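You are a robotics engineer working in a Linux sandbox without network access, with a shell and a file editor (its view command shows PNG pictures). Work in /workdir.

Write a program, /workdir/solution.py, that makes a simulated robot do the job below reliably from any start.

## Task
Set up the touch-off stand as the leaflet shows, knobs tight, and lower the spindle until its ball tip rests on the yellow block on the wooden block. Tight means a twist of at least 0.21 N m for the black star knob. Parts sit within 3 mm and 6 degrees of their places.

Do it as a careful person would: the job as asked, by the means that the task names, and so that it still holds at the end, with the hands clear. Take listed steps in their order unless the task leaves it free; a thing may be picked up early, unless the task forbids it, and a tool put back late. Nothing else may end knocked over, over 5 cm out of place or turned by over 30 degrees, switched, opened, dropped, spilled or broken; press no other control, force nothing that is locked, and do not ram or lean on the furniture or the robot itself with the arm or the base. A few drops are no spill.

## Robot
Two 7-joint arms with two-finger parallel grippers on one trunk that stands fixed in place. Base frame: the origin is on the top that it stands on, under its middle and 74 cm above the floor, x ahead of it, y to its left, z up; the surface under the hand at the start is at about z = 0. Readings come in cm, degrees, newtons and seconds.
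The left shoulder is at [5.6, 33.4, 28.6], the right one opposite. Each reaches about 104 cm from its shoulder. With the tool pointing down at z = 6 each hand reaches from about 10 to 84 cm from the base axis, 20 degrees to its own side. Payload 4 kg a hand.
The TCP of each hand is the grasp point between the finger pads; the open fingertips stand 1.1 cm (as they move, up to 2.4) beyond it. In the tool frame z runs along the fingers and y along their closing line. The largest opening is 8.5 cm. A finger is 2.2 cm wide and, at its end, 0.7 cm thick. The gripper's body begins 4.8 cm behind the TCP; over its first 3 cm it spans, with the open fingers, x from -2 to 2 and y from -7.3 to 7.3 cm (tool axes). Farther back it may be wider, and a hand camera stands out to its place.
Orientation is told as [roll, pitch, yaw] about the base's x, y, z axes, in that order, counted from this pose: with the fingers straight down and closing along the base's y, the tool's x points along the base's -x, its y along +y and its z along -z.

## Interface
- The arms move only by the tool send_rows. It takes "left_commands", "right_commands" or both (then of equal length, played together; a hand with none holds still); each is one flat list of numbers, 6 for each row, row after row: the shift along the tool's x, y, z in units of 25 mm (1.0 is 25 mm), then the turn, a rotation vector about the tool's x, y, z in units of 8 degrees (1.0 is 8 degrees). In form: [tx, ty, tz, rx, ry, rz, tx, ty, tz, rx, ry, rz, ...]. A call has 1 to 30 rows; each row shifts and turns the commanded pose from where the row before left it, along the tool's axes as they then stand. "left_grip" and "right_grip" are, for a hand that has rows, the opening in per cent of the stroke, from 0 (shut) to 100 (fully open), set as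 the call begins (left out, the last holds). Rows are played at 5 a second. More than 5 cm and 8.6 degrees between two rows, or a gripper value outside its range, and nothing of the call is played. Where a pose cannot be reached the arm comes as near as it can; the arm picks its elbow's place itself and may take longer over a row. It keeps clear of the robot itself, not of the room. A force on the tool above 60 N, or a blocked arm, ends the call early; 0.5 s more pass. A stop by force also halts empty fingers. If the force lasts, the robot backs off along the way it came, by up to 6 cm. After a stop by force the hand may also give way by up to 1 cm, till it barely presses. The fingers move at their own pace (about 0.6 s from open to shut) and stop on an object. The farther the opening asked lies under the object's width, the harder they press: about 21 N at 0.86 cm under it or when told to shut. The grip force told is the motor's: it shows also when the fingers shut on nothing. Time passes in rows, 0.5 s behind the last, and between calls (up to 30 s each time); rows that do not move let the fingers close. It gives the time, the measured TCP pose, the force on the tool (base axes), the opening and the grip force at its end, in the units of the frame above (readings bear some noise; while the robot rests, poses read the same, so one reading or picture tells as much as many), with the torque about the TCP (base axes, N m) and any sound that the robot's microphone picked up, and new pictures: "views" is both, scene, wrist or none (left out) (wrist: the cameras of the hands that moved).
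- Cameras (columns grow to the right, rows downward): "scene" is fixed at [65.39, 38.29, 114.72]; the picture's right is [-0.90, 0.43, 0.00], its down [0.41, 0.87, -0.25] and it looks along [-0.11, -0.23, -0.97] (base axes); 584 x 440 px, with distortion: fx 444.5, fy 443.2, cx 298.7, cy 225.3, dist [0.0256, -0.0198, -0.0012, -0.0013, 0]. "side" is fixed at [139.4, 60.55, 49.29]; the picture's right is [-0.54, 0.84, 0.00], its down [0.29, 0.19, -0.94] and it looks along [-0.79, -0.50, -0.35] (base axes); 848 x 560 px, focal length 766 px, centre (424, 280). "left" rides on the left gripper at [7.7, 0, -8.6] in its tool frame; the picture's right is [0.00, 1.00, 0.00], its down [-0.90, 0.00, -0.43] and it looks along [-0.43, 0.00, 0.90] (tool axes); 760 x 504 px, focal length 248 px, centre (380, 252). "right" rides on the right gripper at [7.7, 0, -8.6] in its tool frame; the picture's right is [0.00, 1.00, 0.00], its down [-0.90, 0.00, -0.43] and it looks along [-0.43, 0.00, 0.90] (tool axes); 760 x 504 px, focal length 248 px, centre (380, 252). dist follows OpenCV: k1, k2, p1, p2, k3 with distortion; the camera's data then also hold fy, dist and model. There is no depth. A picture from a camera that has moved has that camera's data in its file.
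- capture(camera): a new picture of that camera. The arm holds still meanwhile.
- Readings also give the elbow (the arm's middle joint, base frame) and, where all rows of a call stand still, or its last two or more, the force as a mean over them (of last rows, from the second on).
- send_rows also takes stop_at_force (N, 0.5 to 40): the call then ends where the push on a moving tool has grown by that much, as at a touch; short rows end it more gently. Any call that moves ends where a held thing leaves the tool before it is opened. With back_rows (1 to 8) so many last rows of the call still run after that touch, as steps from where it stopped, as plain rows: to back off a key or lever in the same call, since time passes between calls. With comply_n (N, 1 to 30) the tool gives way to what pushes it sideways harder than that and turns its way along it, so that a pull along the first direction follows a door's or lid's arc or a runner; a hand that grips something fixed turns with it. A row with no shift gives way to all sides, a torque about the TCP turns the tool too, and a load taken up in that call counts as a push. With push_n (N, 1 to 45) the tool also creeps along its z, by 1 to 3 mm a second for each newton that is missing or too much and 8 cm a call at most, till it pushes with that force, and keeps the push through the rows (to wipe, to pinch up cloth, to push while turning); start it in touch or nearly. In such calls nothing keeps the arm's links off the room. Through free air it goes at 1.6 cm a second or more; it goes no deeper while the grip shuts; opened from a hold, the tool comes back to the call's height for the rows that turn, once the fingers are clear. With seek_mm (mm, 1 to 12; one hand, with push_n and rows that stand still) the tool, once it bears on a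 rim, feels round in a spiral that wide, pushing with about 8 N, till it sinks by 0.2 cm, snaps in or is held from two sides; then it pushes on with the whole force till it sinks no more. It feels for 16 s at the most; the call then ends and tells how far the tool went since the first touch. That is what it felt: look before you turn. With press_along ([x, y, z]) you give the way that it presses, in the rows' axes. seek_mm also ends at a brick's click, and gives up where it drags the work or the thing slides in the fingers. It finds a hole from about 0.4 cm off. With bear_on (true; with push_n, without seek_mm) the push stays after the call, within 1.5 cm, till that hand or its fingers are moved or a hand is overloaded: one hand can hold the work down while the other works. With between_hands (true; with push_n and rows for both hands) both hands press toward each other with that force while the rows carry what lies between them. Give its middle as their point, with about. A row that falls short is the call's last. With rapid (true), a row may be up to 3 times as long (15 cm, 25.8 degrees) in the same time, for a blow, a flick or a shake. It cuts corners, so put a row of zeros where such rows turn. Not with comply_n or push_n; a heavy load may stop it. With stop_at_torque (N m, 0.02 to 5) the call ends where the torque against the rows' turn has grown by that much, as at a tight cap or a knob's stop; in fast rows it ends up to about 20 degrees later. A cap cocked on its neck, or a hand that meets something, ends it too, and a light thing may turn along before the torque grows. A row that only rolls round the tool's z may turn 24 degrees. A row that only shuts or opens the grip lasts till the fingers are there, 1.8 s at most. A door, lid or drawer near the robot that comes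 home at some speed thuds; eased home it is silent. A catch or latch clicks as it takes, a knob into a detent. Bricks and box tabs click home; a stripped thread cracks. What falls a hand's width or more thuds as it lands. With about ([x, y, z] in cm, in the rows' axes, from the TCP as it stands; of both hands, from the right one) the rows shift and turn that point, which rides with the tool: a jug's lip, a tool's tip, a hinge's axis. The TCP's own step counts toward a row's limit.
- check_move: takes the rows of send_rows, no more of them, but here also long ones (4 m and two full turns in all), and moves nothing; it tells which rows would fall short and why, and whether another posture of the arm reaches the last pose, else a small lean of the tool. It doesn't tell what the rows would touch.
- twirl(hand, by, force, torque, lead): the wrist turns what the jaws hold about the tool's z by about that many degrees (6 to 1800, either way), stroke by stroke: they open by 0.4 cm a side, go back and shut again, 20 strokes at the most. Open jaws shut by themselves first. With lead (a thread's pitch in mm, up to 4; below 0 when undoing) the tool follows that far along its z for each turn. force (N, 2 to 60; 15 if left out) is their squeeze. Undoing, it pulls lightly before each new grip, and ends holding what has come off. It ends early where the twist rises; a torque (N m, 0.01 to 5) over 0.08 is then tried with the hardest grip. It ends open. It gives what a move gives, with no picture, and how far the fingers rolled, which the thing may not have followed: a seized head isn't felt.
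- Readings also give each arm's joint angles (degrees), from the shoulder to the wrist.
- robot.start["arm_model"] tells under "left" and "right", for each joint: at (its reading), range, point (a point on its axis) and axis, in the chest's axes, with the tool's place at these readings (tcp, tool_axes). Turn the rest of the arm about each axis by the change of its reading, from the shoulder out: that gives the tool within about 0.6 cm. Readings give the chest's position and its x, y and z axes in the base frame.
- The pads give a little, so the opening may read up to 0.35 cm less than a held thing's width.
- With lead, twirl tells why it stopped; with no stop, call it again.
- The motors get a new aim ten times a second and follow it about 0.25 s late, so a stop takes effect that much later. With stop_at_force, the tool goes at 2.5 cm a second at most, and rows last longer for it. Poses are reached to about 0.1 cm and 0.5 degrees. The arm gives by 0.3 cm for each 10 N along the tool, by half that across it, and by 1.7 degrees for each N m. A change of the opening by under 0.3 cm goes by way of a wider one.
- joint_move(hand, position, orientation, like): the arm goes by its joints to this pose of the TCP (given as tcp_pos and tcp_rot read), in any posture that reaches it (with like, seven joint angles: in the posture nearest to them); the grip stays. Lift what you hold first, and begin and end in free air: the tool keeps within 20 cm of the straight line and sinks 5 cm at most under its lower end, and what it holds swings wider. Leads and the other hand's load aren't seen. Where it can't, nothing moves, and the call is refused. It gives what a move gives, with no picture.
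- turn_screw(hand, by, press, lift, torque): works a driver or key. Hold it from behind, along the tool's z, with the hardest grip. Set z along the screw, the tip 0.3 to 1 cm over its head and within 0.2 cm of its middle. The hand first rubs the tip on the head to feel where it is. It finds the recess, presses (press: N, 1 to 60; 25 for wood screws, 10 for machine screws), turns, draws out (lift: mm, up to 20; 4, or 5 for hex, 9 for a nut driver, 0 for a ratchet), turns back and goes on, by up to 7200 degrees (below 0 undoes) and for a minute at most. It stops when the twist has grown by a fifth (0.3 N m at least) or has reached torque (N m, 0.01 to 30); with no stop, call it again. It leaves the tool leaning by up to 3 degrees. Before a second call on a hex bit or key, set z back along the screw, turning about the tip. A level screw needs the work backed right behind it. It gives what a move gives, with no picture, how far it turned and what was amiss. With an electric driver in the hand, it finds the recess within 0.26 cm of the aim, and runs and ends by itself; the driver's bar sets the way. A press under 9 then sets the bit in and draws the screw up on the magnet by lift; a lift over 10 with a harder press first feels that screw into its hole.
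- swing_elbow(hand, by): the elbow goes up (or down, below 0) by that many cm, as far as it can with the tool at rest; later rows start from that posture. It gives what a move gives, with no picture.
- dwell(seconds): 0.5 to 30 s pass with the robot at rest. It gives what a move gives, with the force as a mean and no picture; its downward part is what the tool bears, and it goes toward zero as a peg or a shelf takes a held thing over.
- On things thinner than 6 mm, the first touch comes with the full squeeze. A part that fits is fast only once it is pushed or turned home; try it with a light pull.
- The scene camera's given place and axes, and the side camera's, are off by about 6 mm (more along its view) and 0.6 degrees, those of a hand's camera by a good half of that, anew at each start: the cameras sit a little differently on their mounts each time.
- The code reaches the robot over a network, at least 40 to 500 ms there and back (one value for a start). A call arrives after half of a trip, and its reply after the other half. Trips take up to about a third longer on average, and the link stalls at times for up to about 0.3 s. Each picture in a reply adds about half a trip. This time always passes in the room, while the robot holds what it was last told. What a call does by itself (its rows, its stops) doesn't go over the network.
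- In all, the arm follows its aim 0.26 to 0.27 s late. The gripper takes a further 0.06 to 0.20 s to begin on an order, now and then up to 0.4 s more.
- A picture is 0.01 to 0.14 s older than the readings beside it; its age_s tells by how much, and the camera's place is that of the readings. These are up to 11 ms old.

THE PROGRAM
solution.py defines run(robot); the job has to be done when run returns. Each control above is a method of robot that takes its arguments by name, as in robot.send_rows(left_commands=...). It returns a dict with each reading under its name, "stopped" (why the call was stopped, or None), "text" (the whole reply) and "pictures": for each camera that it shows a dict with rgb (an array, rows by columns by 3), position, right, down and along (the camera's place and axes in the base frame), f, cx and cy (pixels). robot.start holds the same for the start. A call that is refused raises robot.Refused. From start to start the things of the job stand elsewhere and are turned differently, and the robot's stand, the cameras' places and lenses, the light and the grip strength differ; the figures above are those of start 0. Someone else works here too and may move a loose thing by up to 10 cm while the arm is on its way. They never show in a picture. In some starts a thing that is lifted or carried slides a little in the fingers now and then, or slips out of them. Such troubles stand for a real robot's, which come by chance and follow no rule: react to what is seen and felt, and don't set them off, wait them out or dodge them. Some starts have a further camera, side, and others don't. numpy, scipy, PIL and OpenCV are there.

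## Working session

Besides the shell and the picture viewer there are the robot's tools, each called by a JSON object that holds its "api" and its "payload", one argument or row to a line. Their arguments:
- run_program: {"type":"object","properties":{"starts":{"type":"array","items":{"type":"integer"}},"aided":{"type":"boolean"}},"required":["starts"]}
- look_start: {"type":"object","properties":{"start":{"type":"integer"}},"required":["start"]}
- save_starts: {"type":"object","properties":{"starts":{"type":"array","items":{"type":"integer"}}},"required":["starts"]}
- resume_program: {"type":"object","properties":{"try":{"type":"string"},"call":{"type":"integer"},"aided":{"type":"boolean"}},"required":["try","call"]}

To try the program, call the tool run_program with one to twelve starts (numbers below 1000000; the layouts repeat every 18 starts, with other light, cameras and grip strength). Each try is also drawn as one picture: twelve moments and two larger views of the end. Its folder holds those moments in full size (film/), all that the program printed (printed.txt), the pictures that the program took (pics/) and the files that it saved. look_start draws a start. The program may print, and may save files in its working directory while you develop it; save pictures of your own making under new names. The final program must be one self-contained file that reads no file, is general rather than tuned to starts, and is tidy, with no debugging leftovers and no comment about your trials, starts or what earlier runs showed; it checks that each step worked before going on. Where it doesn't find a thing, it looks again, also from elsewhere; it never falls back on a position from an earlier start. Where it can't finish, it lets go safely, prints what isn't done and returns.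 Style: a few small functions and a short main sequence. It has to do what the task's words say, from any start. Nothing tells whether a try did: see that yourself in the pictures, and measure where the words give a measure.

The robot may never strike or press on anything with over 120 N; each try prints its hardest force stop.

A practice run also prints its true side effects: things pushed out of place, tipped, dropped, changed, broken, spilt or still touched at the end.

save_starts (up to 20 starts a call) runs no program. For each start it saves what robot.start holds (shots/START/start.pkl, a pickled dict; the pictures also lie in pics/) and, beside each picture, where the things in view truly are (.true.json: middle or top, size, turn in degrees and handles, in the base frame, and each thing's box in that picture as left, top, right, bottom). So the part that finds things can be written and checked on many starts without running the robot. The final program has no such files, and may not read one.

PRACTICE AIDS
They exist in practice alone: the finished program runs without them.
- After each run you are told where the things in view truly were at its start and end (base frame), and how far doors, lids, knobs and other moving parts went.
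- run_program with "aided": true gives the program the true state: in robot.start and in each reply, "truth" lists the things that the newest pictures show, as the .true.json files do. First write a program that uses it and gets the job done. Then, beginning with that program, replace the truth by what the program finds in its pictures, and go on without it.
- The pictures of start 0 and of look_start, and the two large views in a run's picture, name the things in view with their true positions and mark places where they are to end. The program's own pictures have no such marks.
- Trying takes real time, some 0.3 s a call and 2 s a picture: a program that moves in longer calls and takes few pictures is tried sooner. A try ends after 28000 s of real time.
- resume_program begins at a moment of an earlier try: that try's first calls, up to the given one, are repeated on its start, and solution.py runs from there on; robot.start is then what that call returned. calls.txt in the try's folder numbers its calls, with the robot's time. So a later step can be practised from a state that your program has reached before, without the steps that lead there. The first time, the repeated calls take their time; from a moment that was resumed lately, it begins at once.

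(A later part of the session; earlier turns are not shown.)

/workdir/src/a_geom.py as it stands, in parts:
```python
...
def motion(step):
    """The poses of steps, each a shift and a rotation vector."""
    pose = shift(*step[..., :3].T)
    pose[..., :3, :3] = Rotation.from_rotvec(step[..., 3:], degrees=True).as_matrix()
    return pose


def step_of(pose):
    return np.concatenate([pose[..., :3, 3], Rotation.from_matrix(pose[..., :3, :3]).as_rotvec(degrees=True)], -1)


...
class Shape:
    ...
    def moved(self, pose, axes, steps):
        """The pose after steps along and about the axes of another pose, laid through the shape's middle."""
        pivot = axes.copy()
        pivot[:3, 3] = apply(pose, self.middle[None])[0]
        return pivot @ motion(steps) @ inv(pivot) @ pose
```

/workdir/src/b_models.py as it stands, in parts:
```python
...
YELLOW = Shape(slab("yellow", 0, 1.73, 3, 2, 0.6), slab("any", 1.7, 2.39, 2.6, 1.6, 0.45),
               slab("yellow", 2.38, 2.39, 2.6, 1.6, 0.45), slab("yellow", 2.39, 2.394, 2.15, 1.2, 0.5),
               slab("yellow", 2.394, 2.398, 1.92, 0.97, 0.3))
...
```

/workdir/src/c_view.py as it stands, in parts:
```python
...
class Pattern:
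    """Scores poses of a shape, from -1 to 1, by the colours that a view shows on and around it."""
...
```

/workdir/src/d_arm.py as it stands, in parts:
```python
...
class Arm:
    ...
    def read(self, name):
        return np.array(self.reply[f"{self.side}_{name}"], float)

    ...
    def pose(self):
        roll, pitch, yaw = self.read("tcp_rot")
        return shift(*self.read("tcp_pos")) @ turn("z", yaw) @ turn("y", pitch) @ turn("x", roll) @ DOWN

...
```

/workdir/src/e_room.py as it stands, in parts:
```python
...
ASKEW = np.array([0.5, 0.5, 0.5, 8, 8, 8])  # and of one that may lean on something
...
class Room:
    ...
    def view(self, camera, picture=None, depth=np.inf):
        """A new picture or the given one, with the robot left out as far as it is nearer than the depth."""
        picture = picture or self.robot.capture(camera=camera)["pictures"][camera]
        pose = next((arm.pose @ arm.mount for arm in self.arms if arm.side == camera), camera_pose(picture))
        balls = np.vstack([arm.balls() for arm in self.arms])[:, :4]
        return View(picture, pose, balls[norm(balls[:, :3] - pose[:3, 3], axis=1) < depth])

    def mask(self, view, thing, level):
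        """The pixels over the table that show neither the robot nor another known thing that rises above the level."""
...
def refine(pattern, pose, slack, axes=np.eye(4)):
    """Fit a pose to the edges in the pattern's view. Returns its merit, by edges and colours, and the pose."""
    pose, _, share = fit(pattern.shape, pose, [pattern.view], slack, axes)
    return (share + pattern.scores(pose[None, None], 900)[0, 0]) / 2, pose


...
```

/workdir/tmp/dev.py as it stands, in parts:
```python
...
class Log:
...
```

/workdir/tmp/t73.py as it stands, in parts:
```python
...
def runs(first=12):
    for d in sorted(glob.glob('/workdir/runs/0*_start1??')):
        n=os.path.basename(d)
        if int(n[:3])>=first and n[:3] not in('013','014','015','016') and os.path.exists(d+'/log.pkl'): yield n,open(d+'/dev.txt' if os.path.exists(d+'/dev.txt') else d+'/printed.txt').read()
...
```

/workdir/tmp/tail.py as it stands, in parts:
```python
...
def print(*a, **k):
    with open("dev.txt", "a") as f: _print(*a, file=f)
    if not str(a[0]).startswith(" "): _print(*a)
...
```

```bash
cd /workdir; export OMP_NUM_THREADS=1 OPENBLAS_NUM_THREADS=1; cat > tmp/t74.py <<'E'
__name__='y'; exec(open('/workdir/tmp/t73.py').read())
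def logged_room(n,t):
    g=Log(n); room=g.room()
    for m in re.finditer(r'calibrated (\w+) \[(.*?)\] \[(.*?)\]',t):
        room.stand.pose=motion(np.array(eval('['+m[2]+']'))); room.arms[m[1]=='right'].mount=motion(np.array(m[3].split(),float))
    return g,room
if __name__=='y' and len(sys.argv)>1:
  for n,t in runs():
    g,room=logged_room(n,t); k=int(re.findall(r'\[(\d+) t\S+ seated\? yellow',t)[-1]); v=g.view(room,k)
    wood,part=room.parts[:2]; wood.pose=room.stand.pose@wood.seat; goal=part.pose=room.stand.pose@part.seat
    pat=Pattern(YELLOW,v,room.mask(v,part,7.4)); R=[]
    for d in [(0,0,0,0,0,0),(0,0,.25,0,4.8,0),(0,0,.25,0,-4.8,0),(0,0,.25,7,0,0),(0,0,.25,-7,0,0),(0,0,.5,0,0,0)]:
        R.append(refine(pat,YELLOW.moved(goal,goal,np.array(d,float)),np.array([.2,.2,.02,.3,.3,2]),goal)[0])
    m,T=refine(pat,goal,ASKEW)
    print(n[-3:],np.round(R,2),f'{max(R[1:])-R[0]:+.2f}',f'{m:.2f}',step_of(inv(goal)@T)[2:5])
E
python3 tmp/t74.py go
```

```text
100 [0.62 0.61 0.61 0.54 0.54 0.61] -0.00 0.63 [ 0.13 -0.97  0.3 ]
101 [0.79 0.8  0.8  0.75 0.63 0.81] +0.02 0.81 [0.16 0.63 2.16]
102 [0.75 0.69 0.77 0.7  0.71 0.76] +0.02 0.76 [ 0.05  0.43 -1.43]
103 [0.83 0.79 0.81 0.74 0.76 0.75] -0.02 0.85 [ 0.13 -0.22  0.69]
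104 [0.8  0.77 0.79 0.74 0.72 0.77] -0.01 0.81 [ 0.08  0.21 -0.34]
105 [0.77 0.74 0.76 0.71 0.72 0.79] +0.02 0.78 [ 0.14 -0.06 -1.05]
106 [0.76 0.78 0.73 0.71 0.72 0.78] +0.03 0.79 [ 0.18 -0.58  2.08]
107 [0.59 0.6  0.6  0.74 0.65 0.64] +0.15 0.66 [ 0.33 -7.03 -0.63]
108 [0.74 0.71 0.73 0.71 0.71 0.76] +0.02 0.77 [ 0.15  0.13 -0.31]
109 [0.77 0.76 0.77 0.74 0.69 0.77] +0.00 0.78 [ 0.17  0.86 -0.08]
110 [0.83 0.81 0.76 0.74 0.75 0.8 ] -0.02 0.83 [ 0.09 -0.09  1.68]
111 [0.78 0.78 0.75 0.72 0.73 0.78] -0.00 0.81 [ 0.12 -0.65  1.96]
112 [0.78 0.78 0.71 0.72 0.7  0.75] -0.01 0.79 [ 0.02 -0.59  2.26]
113 [0.77 0.78 0.75 0.72 0.72 0.78] +0.02 0.79 [ 0.06 -0.14  2.91]
114 [0.75 0.79 0.76 0.73 0.72 0.79] +0.04 0.80 [ 0.1  -0.65  2.21]
115 [0.76 0.72 0.74 0.68 0.76 0.77] +0.01 0.77 [ 0.16 -0.12 -0.8 ]
116 [0.8  0.78 0.76 0.76 0.73 0.8 ] +0.00 0.81 [ 0.05 -0.36  2.66]
117 [0.85 0.78 0.81 0.74 0.79 0.75] -0.04 0.86 [ 0.07 -0.18  1.38]
118 [0.65 0.6  0.6  0.56 0.55 0.6 ] -0.04 0.62 [ 0.09 -1.63 -0.51]
119 [0.78 0.78 0.75 0.75 0.75 0.78] -0.00 0.80 [0.14 0.36 1.12]
120 [0.73 0.68 0.76 0.71 0.7  0.76] +0.03 0.74 [ 0.15  0.21 -2.6 ]
121 [0.82 0.76 0.8  0.72 0.76 0.85] +0.03 0.84 [ 0.08 -0.36  1.58]
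122 [0.75 0.73 0.75 0.72 0.71 0.78] +0.03 0.79 [ 0.18 -0.08 -0.13]
123 [0.78 0.74 0.76 0.73 0.72 0.8 ] +0.02 0.81 [ 0.13  0.32 -0.34]
124 [0.72 0.76 0.72 0.69 0.7  0.76] +0.05 0.77 [0.3  0.2  2.53]
125 [0.77 0.75 0.76 0.72 0.75 0.8 ] +0.02 0.81 [ 0.14 -0.25 -0.5 ]
126 [0.76 0.71 0.75 0.72 0.71 0.77] +0.01 0.76 [ 0.2   0.29 -0.62]
127 [0.76 0.72 0.73 0.7  0.73 0.81] +0.05 0.81 [ 0.17 -0.33 -1.19]
128 [0.76 0.75 0.77 0.71 0.68 0.77] +0.01 0.79 [ 0.14 -0.32  0.82]
129 [0.79 0.76 0.75 0.72 0.73 0.78] -0.02 0.79 [ 0.08 -0.83  0.93]
130 [0.72 0.74 0.69 0.71 0.7  0.77] +0.05 0.73 [ 0.22 -0.47  0.37]
131 [0.79 0.79 0.74 0.71 0.72 0.79] +0.00 0.80 [ 0.07 -0.5   2.66]
132 [0.8  0.76 0.77 0.72 0.73 0.8 ] -0.01 0.80 [ 0.11 -0.52  1.72]
133 [0.8  0.74 0.77 0.72 0.73 0.64] -0.03 0.80 [ 0.07 -0.21 -1.34]
134 [0.81 0.79 0.76 0.72 0.75 0.78] -0.02 0.80 [ 0.04 -0.7   2.02]
135 [0.83 0.77 0.79 0.74 0.75 0.75] -0.04 0.84 [ 0.14 -0.12  0.84]
136 [0.67 0.64 0.63 0.61 0.62 0.65] -0.02 0.69 [ 0.09 -1.22 -0.16]
137 [0.72 0.75 0.7  0.71 0.7  0.77] +0.05 0.75 [ 0.13 -0.42  2.52]
138 [0.77 0.73 0.78 0.71 0.73 0.8 ] +0.02 0.76 [ 0.09 -0.81 -3.49]
139 [0.82 0.76 0.75 0.64 0.61 0.68] -0.06 0.83 [ 0.01 -0.48  1.3 ]
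140 [0.81 0.75 0.79 0.72 0.77 0.8 ] -0.01 0.82 [ 0.12 -0.35 -0.71]
141 [0.76 0.73 0.76 0.74 0.7  0.8 ] +0.04 0.80 [ 0.15 -0.15 -1.3 ]
142 [0.77 0.78 0.79 0.74 0.74 0.81] +0.04 0.81 [0.22 0.01 1.12]
143 [0.75 0.68 0.76 0.69 0.73 0.78] +0.03 0.80 [ 0.1  -0.13 -1.49]
144 [0.74 0.69 0.76 0.7  0.72 0.76] +0.02 0.76 [ 0.18  0.45 -0.76]
145 [0.83 0.79 0.79 0.72 0.78 0.73] -0.04 0.85 [ 0.12 -0.2  -1.  ]
146 [0.79 0.76 0.78 0.72 0.76 0.79] -0.01 0.80 [ 0.15  0.13 -1.22]
147 [0.78 0.78 0.76 0.71 0.71 0.78] +0.00 0.79 [ 0.14 -0.44  2.13]
148 [0.72 0.65 0.76 0.59 0.59 0.62] +0.04 0.72 [0.04 0.28 6.96]
149 [0.77 0.79 0.77 0.75 0.71 0.79] +0.01 0.81 [0.15 0.06 2.43]
150 [0.71 0.72 0.7  0.71 0.69 0.75] +0.04 0.75 [ 0.28 -0.28  0.79]
151 [0.75 0.73 0.77 0.69 0.71 0.78] +0.03 0.79 [ 0.06  0.05 -2.14]
152 [0.76 0.73 0.72 0.7  0.74 0.76] +0.00 0.78 [ 0.02 -0.53  1.97]
153 [0.82 0.78 0.75 0.74 0.73 0.74] -0.05 0.85 [ 0.17 -0.26  0.72]
154 [0.68 0.66 0.64 0.55 0.59 0.62] -0.02 0.70 [-0.01 -1.85  0.04]
155 [0.77 0.78 0.73 0.74 0.73 0.81] +0.04 0.80 [0.27 0.18 1.61]
156 [0.75 0.78 0.75 0.69 0.73 0.77] +0.03 0.81 [ 0.26 -0.82  2.96]
157 [0.86 0.8  0.81 0.55 0.75 0.72] -0.05 0.87 [ 0.12 -0.44  1.32]
158 [0.78 0.73 0.76 0.72 0.73 0.78] -0.00 0.79 [ 0.04 -0.45 -1.69]
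159 [0.76 0.74 0.76 0.7  0.72 0.79] +0.03 0.77 [ 0.14 -0.2  -1.28]
```

```bash
cd /workdir; ls; wc -l src/*; cat build.sh
```

```text
__pycache__
build.sh
lib0.py
lib1.py
pics
runs
shots
solution.py
src
start0
tmp
  192 src/a_geom.py
  115 src/b_models.py
  174 src/c_view.py
  171 src/d_arm.py
  195 src/e_room.py
  176 src/f_plan.py
  134 src/g_move.py
  324 src/h_work.py
 1481 total
#!/bin/bash
# build.sh [dev]
cd /workdir
python3 - "$1" <<'P'
import glob,sys
s="\n\n\n".join(open(f).read().strip("\n") for f in sorted(glob.glob("src/[a-z]_*.py")))+"\n"
if sys.argv[1]: s+=open("tmp/tail.py").read().replace("#CHAOS",open("tmp/chaos.py").read() if sys.argv[1]=="chaos" else "")
open("solution.py","w").write(s); compile(s,"s","exec"); print(s.count("\n"),"lines")
P
```

```bash
cd /workdir; cat src/h_work.py
```

```text
# ---------------------------------------------------------------- handling the parts

PITCH_MM, TWIST = 1.25, 0.3  # of the studs' thread; what the knobs are tightened to, in N m
NUDGES = (0, 0.14, -0.14)  # across the pads, for each go at a seat in one grip


def screw(arm, way, **limit):
    """Turn the knob between the fingers down (1) or up (-1) until something ends it. Returns the number of turns."""
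    turns = 0
    for _ in range(4):
        stopped = arm.call("twirl", hand=arm.side, by=1080 * way, lead=PITCH_MM * way, force=20, **limit)
        turns += abs(arm.reply["fingers rolled"]) / 360
        if stopped:
            break
    return turns


def out_of_sight(room, arm, tool, part):
    """Whether something hides a part from the hand's camera, with the tool at this pose."""
    return room.hidden((tool @ arm.mount)[None, :3, 3], part.middle())[0] > 1


def pick(room, arm, part, grip, posture):
    """Go over a part, look at it closely, and lift it. A knob that is caught on its stud is undone first."""
    roomy = room.clearance(carried(arm.chain(posture)[2], hand_balls(STROKE, STROKE)), room.obstacles(arm)).min() > 0.5
    hidden = out_of_sight(room, arm, arm.chain(posture)[2], part)
    if hidden:
        inspect(room, part)
    travel(room, arm, posture)
    if not hidden:
        arm.fingers(STROKE if roomy else grip.opening)
        study(room, part, room.view(arm.side))
    goal = part.nearest(part.pose, arm.pose @ inv(grip.pose)) @ grip.pose
    off = step_of(inv(arm.pose) @ shift(z=HOVER) @ goal)
    cost, _ = assess(room, arm, goal[None], grip.balls(0.1), room.obstacles(arm), HOVER)
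    if norm(off[:3]) > 2.5 or norm(off[3:]) > 15 or cost[0] == np.inf:
        raise Trouble(f"the {part.name} needs another grip")
    with dip(arm, grip.opening):
        arm.fingers(grip.opening)
        if descend(arm, goal, [(HOVER, 1), (1.5, 0.5), (0.6, 0.25), (0, 0.15)], 8):
            raise Trouble(f"the hand met something over the {part.name}")
        arm.fingers(0)
        if abs(arm.opening - grip.width) > 0.45:
            part.lose()
            raise Trouble(f"the fingers missed the {part.name}")
        arm.hold(part, grip, goal @ inv(grip.pose))
        part.fumbles = 0
        if part.shape is KNOB and part.middle()[2] > POST_TOP and arm.slide(shift(z=1) @ goal, 0.25, stop_at_force=8):
            screw(arm, -1)


def gauge(room, arm):
    """Measure how the held part has slid between the pads: likeliest not at all, else down and about their line."""
    if out_of_sight(room, arm, arm.pose, arm.part):
        return
    part, view = arm.part, room.view(arm.side, depth=20)
    pattern = Pattern(part.shape, view, view.clear, "steel" if part.shape is SPINDLE else None)  # it mirrors the room
    pads = arm.pose @ shift(z=fingertip(arm.grip.width) - 1)
    axes = arm.pose @ turn("y", np.degrees(np.arctan2(arm.pose[2, 0], arm.pose[2, 2])))
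    spins, whirl = (part.alike()[:4], 8) if part.shape is KNOB else ([UPRIGHT], 0.3)
    merit, spin = max(((refine(pattern, part.pose @ spin, np.r_[ASKEW[:5] / 50, whirl])[0], spin) for spin in spins), key=MERIT)
    found, trials = [(max(0.12, merit), part.pose)], [(0, 0, 0.3, 0.06), (0, 0.3, 0.3, 0.14)]
    if merit < (LIKELY if part.shape is SPINDLE else FAINT):
        trials += [(angle, 0.5, 0.5, 0.13 + abs(angle) / 1500) for angle in range(-75, 76, 15)]
    for angle, aside, down, doubt in trials:
        guess, slack = pads @ turn("y", angle) @ inv(pads) @ part.pose @ spin, np.array([aside, 0.05, down, 0.3, 4, whirl])
        for start in (guess, pattern.settle(guess, 2 * slack, axes)[1]):
            merit, pose = refine(pattern, start, slack, axes)
            found.append((merit - doubt - 0.02 * (start is not guess), pose @ inv(spin)))
    arm.hold(part, arm.grip, max(found, key=MERIT)[1])


def carry(room, arm, targets, ease=0.15):
    """Carry the held part over the best of the targets. Returns that one, or None if none is in reach."""
    for _ in range(3):
        _, index, _, posture = cheapest(room, arm, targets, arm.grip.pose[None], 0, arm.grip.balls(ease))
        if index is None:
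            return None
        travel(room, arm, posture)
        gauge(room, arm)
        tool = targets.poses[index] @ arm.grip.pose
        cost, _ = assess(room, arm, tool[None], arm.grip.balls(ease), room.obstacles(arm), targets.rise)
        if cost[0] + slant(tool[2, :3], targets.lean + 5) < np.inf:
            return targets.poses[index]


def lower(arm, goal, entry):
    """Lower the held part to a pose and a little beyond. Returns whether it came to bear on something."""
    return descend(arm, goal @ arm.grip.pose, [(entry + 2, 0.8), (entry + 0.9, 0.3), (entry + 0.4, 0.15), (-0.9, 0.25)], 6)


def lay_down(room, arm):
    """Lay the held part on a clear spot of the table or, with none in reach, put it down where the hand is."""
    part = arm.part
    for ease in (0.15, 0.7):
        if (goal := carry(room, arm, free_places(room, arm, part), ease)) is not None:
            break
    else:
        goal = shift(z=-apply(part.pose, part.shape.points)[:, 2].min()) @ part.pose
    with dip(arm, arm.grip.opening):
        if lower(arm, goal, 0.5) and part.pose[2, 3] > goal[2, 3] + 1:
            part.missed.append(part.middle(goal))
            raise Trouble(f"something lies under the {part.name}")
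        arm.part = None


def tighten(arm):
    """Press the knob between the fingers lightly on its stud, and screw it down all the way until it is tight."""
    arm.rows(np.zeros((5, 6)), push_n=2)
    if screw(arm, 1, torque=TWIST) < 4 or "torque asked for" not in (arm.reply["stopped"] or ""):
        raise Trouble("the knob did not screw down")


def insert(room, arm, goal):
    """Lower the held part into its seat, feel that it is home, and let go."""
    def height():
        return part.pose[2, 3] - goal[2, 3]

    part = arm.part
    goal = shift(*NUDGES[part.jams] * np.cross(arm.pose[:3, 1], [0, 0, 1])) @ goal
    if part.shape is KNOB:
        goal = shift(*(part.middle(goal) - part.middle())) @ part.pose
    with dip(arm, arm.grip.opening):
        bears = lower(arm, goal, part.entry)
        if height() > part.play:
            gauge(room, arm)
        if part.play < height() < part.entry + 0.3 and part.shape not in (KNOB, BUSHING):
            arm.rows(np.zeros((3, 6)), push_n=8, seek_mm=4, press_along=(-arm.pose[2, :3]).tolist())
        if not bears or height() > part.play:
            part.jams += 1
            raise Trouble(f"the {part.name} did not come home")
        arm.part = None
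        if part.shape is KNOB:
            tighten(arm)


def shows_seated(room, part, view):
    """Whether a view shows the part in its seat."""
    goal = room.stand.pose @ part.seat
    pattern = Pattern(part.shape, view, room.mask(view, part, apply(goal, part.shape.points)[:, 2].max()))
    merit, pose = refine(pattern, goal, ASKEW / 3)
    return merit > FAINT and norm(part.middle(pose) - part.middle(goal)) < 0.3 and tilt(pose[2, 2]) < 4


def confirm(room, arm, part):
    """See that the part just let go is in its seat, with more looks if need be. A knob has shown it by coming tight."""
    part.pose = room.stand.pose @ part.seat
    part.seated = (part.shape is KNOB or shows_seated(room, part, room.view(arm.side))
                   or any(shows_seated(room, part, look(room, [arm], part.middle(), 14)) for _ in range(2)))
    if not part.seated:
        with suppress(Trouble):
            study(room, part, room.view(arm.side))
        raise Trouble(f"the {part.name} is not in its seat")


def fingertips(lean):
    """Poses of the shut hand that lean so much, with the fingertips just over the origin."""
    return shift(z=0.4 + 1.15 * abs(np.sin(np.radians(lean)))) @ turn("y", lean) @ DOWN @ shift(z=-fingertip(0))


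def rake(room, arm, posture, start, end):
    """Set the shut fingertips down at one pose, draw them to another, and ease off."""
    travel(room, arm, posture)
    with dip(arm, 0):
        arm.fingers(0)
        if descend(arm, start, [(HOVER, 1), (2, 0.5), (0, 0.25)], 6):
            raise Trouble("the fingertips met something on their way down")
        arm.slide(end, 0.6, stop_at_force=15)
        arm.slide(shift(*unit((start - end)[:3, 3])) @ arm.pose, 0.3)


def drag(room, bridge):
    """Draw the bridge nearer to an arm, with the fingertips in its hole."""
    arm = min(room.arms, key=lambda arm: norm(arm.shoulder - bridge.middle()))
    balls, solids = hand_balls(0, 0), room.obstacles(arm, bridge)
    lean, across = grid(range(-50, 51, 5), (-0.5, 0, 0.5)).T
    tools = shift(across) @ fingertips(lean)
    targets = Targets(None, shift(*bridge.middle()[:2]) @ turn("z", range(0, 360, 15)), np.zeros(24))
    cost, t, g, posture = cheapest(room, arm, targets, tools, 0, balls)
    if cost == np.inf:
        raise Trouble("the bridge is out of reach")
    start, upright = targets.poses[t] @ tools[[g, len(tools) // 2]]
    pulls = grid(range(-24, 25, 2), range(-24, 25, 2), [0])
    ways = shift(*np.moveaxis(np.linspace(0, pulls, 12), -1, 0))
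    gaps = room.clearance(carried(ways @ shift(z=1.5) @ bridge.pose, bridge.shape.balls()), solids).min((0, 2))
    costs = (norm((bridge.middle() + pulls - arm.shoulder)[:, :2], axis=1) - 64).clip(0) + norm(pulls, axis=1) / 4
    costs += np.where(gaps > 0, 0, np.inf) + assess(room, arm, ways[-1] @ upright, balls, solids, HOVER)[0]
    rake(room, arm, posture, start, ways[-1, costs.argmin()] @ upright)
    bridge.pose = shift(*(arm.pose - upright)[:2, 3]) @ bridge.pose


def shove(room, part):
    """Push a part a little way toward open ground."""
    points, balls, plans = apply(part.pose, part.shape.points[::5]), hand_balls(0, 0), []
    heading, reach = grid(range(0, 360, 15), (3, 7)).T
    ways = turn("z", heading)[:, :3, 0]
    behind = ((part.middle() - points) @ ways.T).max(0) + 1.7
    stages = np.linspace(-behind, reach + 1.7 - behind, 4)[..., None] * ways + [*part.middle()[:2], points[:, 2].min()]
    path = points + (np.linspace(0, reach, 6)[..., None] * ways + [0, 0, 0.3])[:, :, None]
    barred = np.where(room.space(path, part).min((0, 2)) < -0.3, np.inf, RANDOM.random(len(ways)))
    yaw, lean, raised = grid(range(0, 360, 30), range(-60, 61, 20), (0, 1)).T
    tools = shift(z=raised) @ turn("z", yaw) @ fingertips(lean)
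    for arm in room.arms:
        costs = barred + spot_costs(room, arm, part, part.middle() * [1, 1, 0] + reach[:, None] * ways)
        for way in np.argsort(costs)[:np.isfinite(costs).sum()]:
            poses = shift(*stages[:, way].T)[:, None] @ tools
            extra, postures = assess(room, arm, poses[0], balls, room.obstacles(arm), HOVER)
            for stage in poses[1:]:
                live = np.isfinite(extra)
                extra[live] += assess(room, arm, stage[live], balls, room.obstacles(arm, part), HOVER)[0] / 3
            best = (extra := extra + slant(tools[:, 2, :3], 70) + raised).argmin()
            if extra[best] < np.inf:
                plans.append((costs[way] + extra[best], arm, postures[best], *poses[[0, -1], best], reach[way] * ways[way]))
                break
    part.fumbles = 0
    if not plans:
        part.dismiss()
        raise Trouble(f"the {part.name} cannot be got at as it lies")
    _, *plan, push = min(plans, key=itemgetter(0))
    rake(room, *plan)
    part.pose = shift(*push) @ part.pose
    part.lose()


def fetch(room, part, aims):
    """Pick a part up for the first of the aims that some grip allows. Returns whether there is such a grip."""
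    for aim, spare in itertools.product(aims, (1.8, 0.9)):
        if part.fumbles < 4 and (plan := choose_grip(room, part, aim, spare)):
            arm, grip, posture = plan
            part.fumbles += 1
            pick(room, arm, part, grip, posture)
            return True
    return False


def make_reachable(room, part):
    """For a part that no grip suits: look closer, then draw it nearer, take a neighbour away or push it clear."""
    inspect(room, part)
    points = apply(part.pose, part.shape.points)
    gaps = {other: other.shape.distance(apply(inv(other.pose), points)).min() for other in room.loose(part)}
    neighbours = [other for other in sorted(gaps, key=gaps.get) if gaps[other] < 6]
    if part.shape is BRIDGE and min(norm((arm.shoulder - part.middle())[:2]) for arm in room.arms) > 68:
        part.fumbles = 0
        drag(room, part)
    elif not (fetch(room, part, (seat, free_places)) or any(fetch(room, other, [free_places]) for other in neighbours)):
        shove(room, part)


def set_in(room, arm, part):
    """Take the held part to its seat. Returns whether this grip allows that. One that slips there may fall home."""
    try:
        if (goal := carry(room, arm, seat(room, arm, part, 5))) is None:
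            return False
        insert(room, arm, goal)
    except Slip:
        if part.shape is KNOB or norm((part.last - room.stand.middle())[:2]) > 3:
            raise
    confirm(room, arm, part)
    return True


def advance(room, part):
    """Take the next step toward seating a part."""
    arm = next((arm for arm in room.arms if arm.part), None)
    on_plate = [other for other in room.loose(part)
                if (abs(apply(inv(room.stand.pose) @ other.pose, other.shape.points))[:, :2] < [13, 5.5]).all(1).any()]
    if arm:
        if not (arm.part is part and part.jams < len(NUDGES) and set_in(room, arm, part)):
            arm.part.jams = 0
            lay_down(room, arm)
    elif part.pose is None:
        search(room, part)
    elif not (any(fetch(room, other, [free_places]) for other in on_plate) or fetch(room, part, (seat, free_places))):
        make_reachable(room, part)


# ---------------------------------------------------------------- the job


def attempt(step, *arguments, tries=3):
    """Repeat a step until it works; a picture or a plan that makes no sense fails it too. Returns its result, or None."""
    for _ in range(tries):
        try:
            return step(*arguments)
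        except (Trouble, ValueError, cv2.error) as trouble:
            print(trouble)


def take_stock(room):
    """Find the stand, measure it with both hands' cameras and find the parts. Returns whether that worked."""
    views = attempt(find_stand, room, room.robot.start["pictures"], tries=1) or attempt(find_stand, room, {})
    if views:
        arms = sorted(room.arms, key=lambda arm: -norm(arm.shoulder - room.stand.middle()))
        close = [view for arm in arms for view in attempt(calibrate, room, arm, tries=2) or []]
        if close:
            measure_leaflet(room, close)
            find(room, room.parts, close + views)
    return any(arm.calibrated for arm in room.arms)


def install(room, part):
    for _ in range(40):
        attempt(advance, room, part, tries=1)
        if part.seated or part.searches > 1:
            break
    return part.seated


def withdraw(room):
    """Lay down whatever is still held and take both hands clear."""
    for arm in room.arms:
        if arm.part:
            attempt(lay_down, room, arm)
    for arm in room.arms:
        attempt(park, room, arm)


def run(robot):
    room = Room(robot)
    if take_stock(room):
        all(install(room, part) for part in room.parts)
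    withdraw(room)
    undone = [part.name for part in room.parts if not part.seated]
    print("Not in place: " + ", ".join(undone) if undone else "The stand is set up and the spindle rests on the block.")
```

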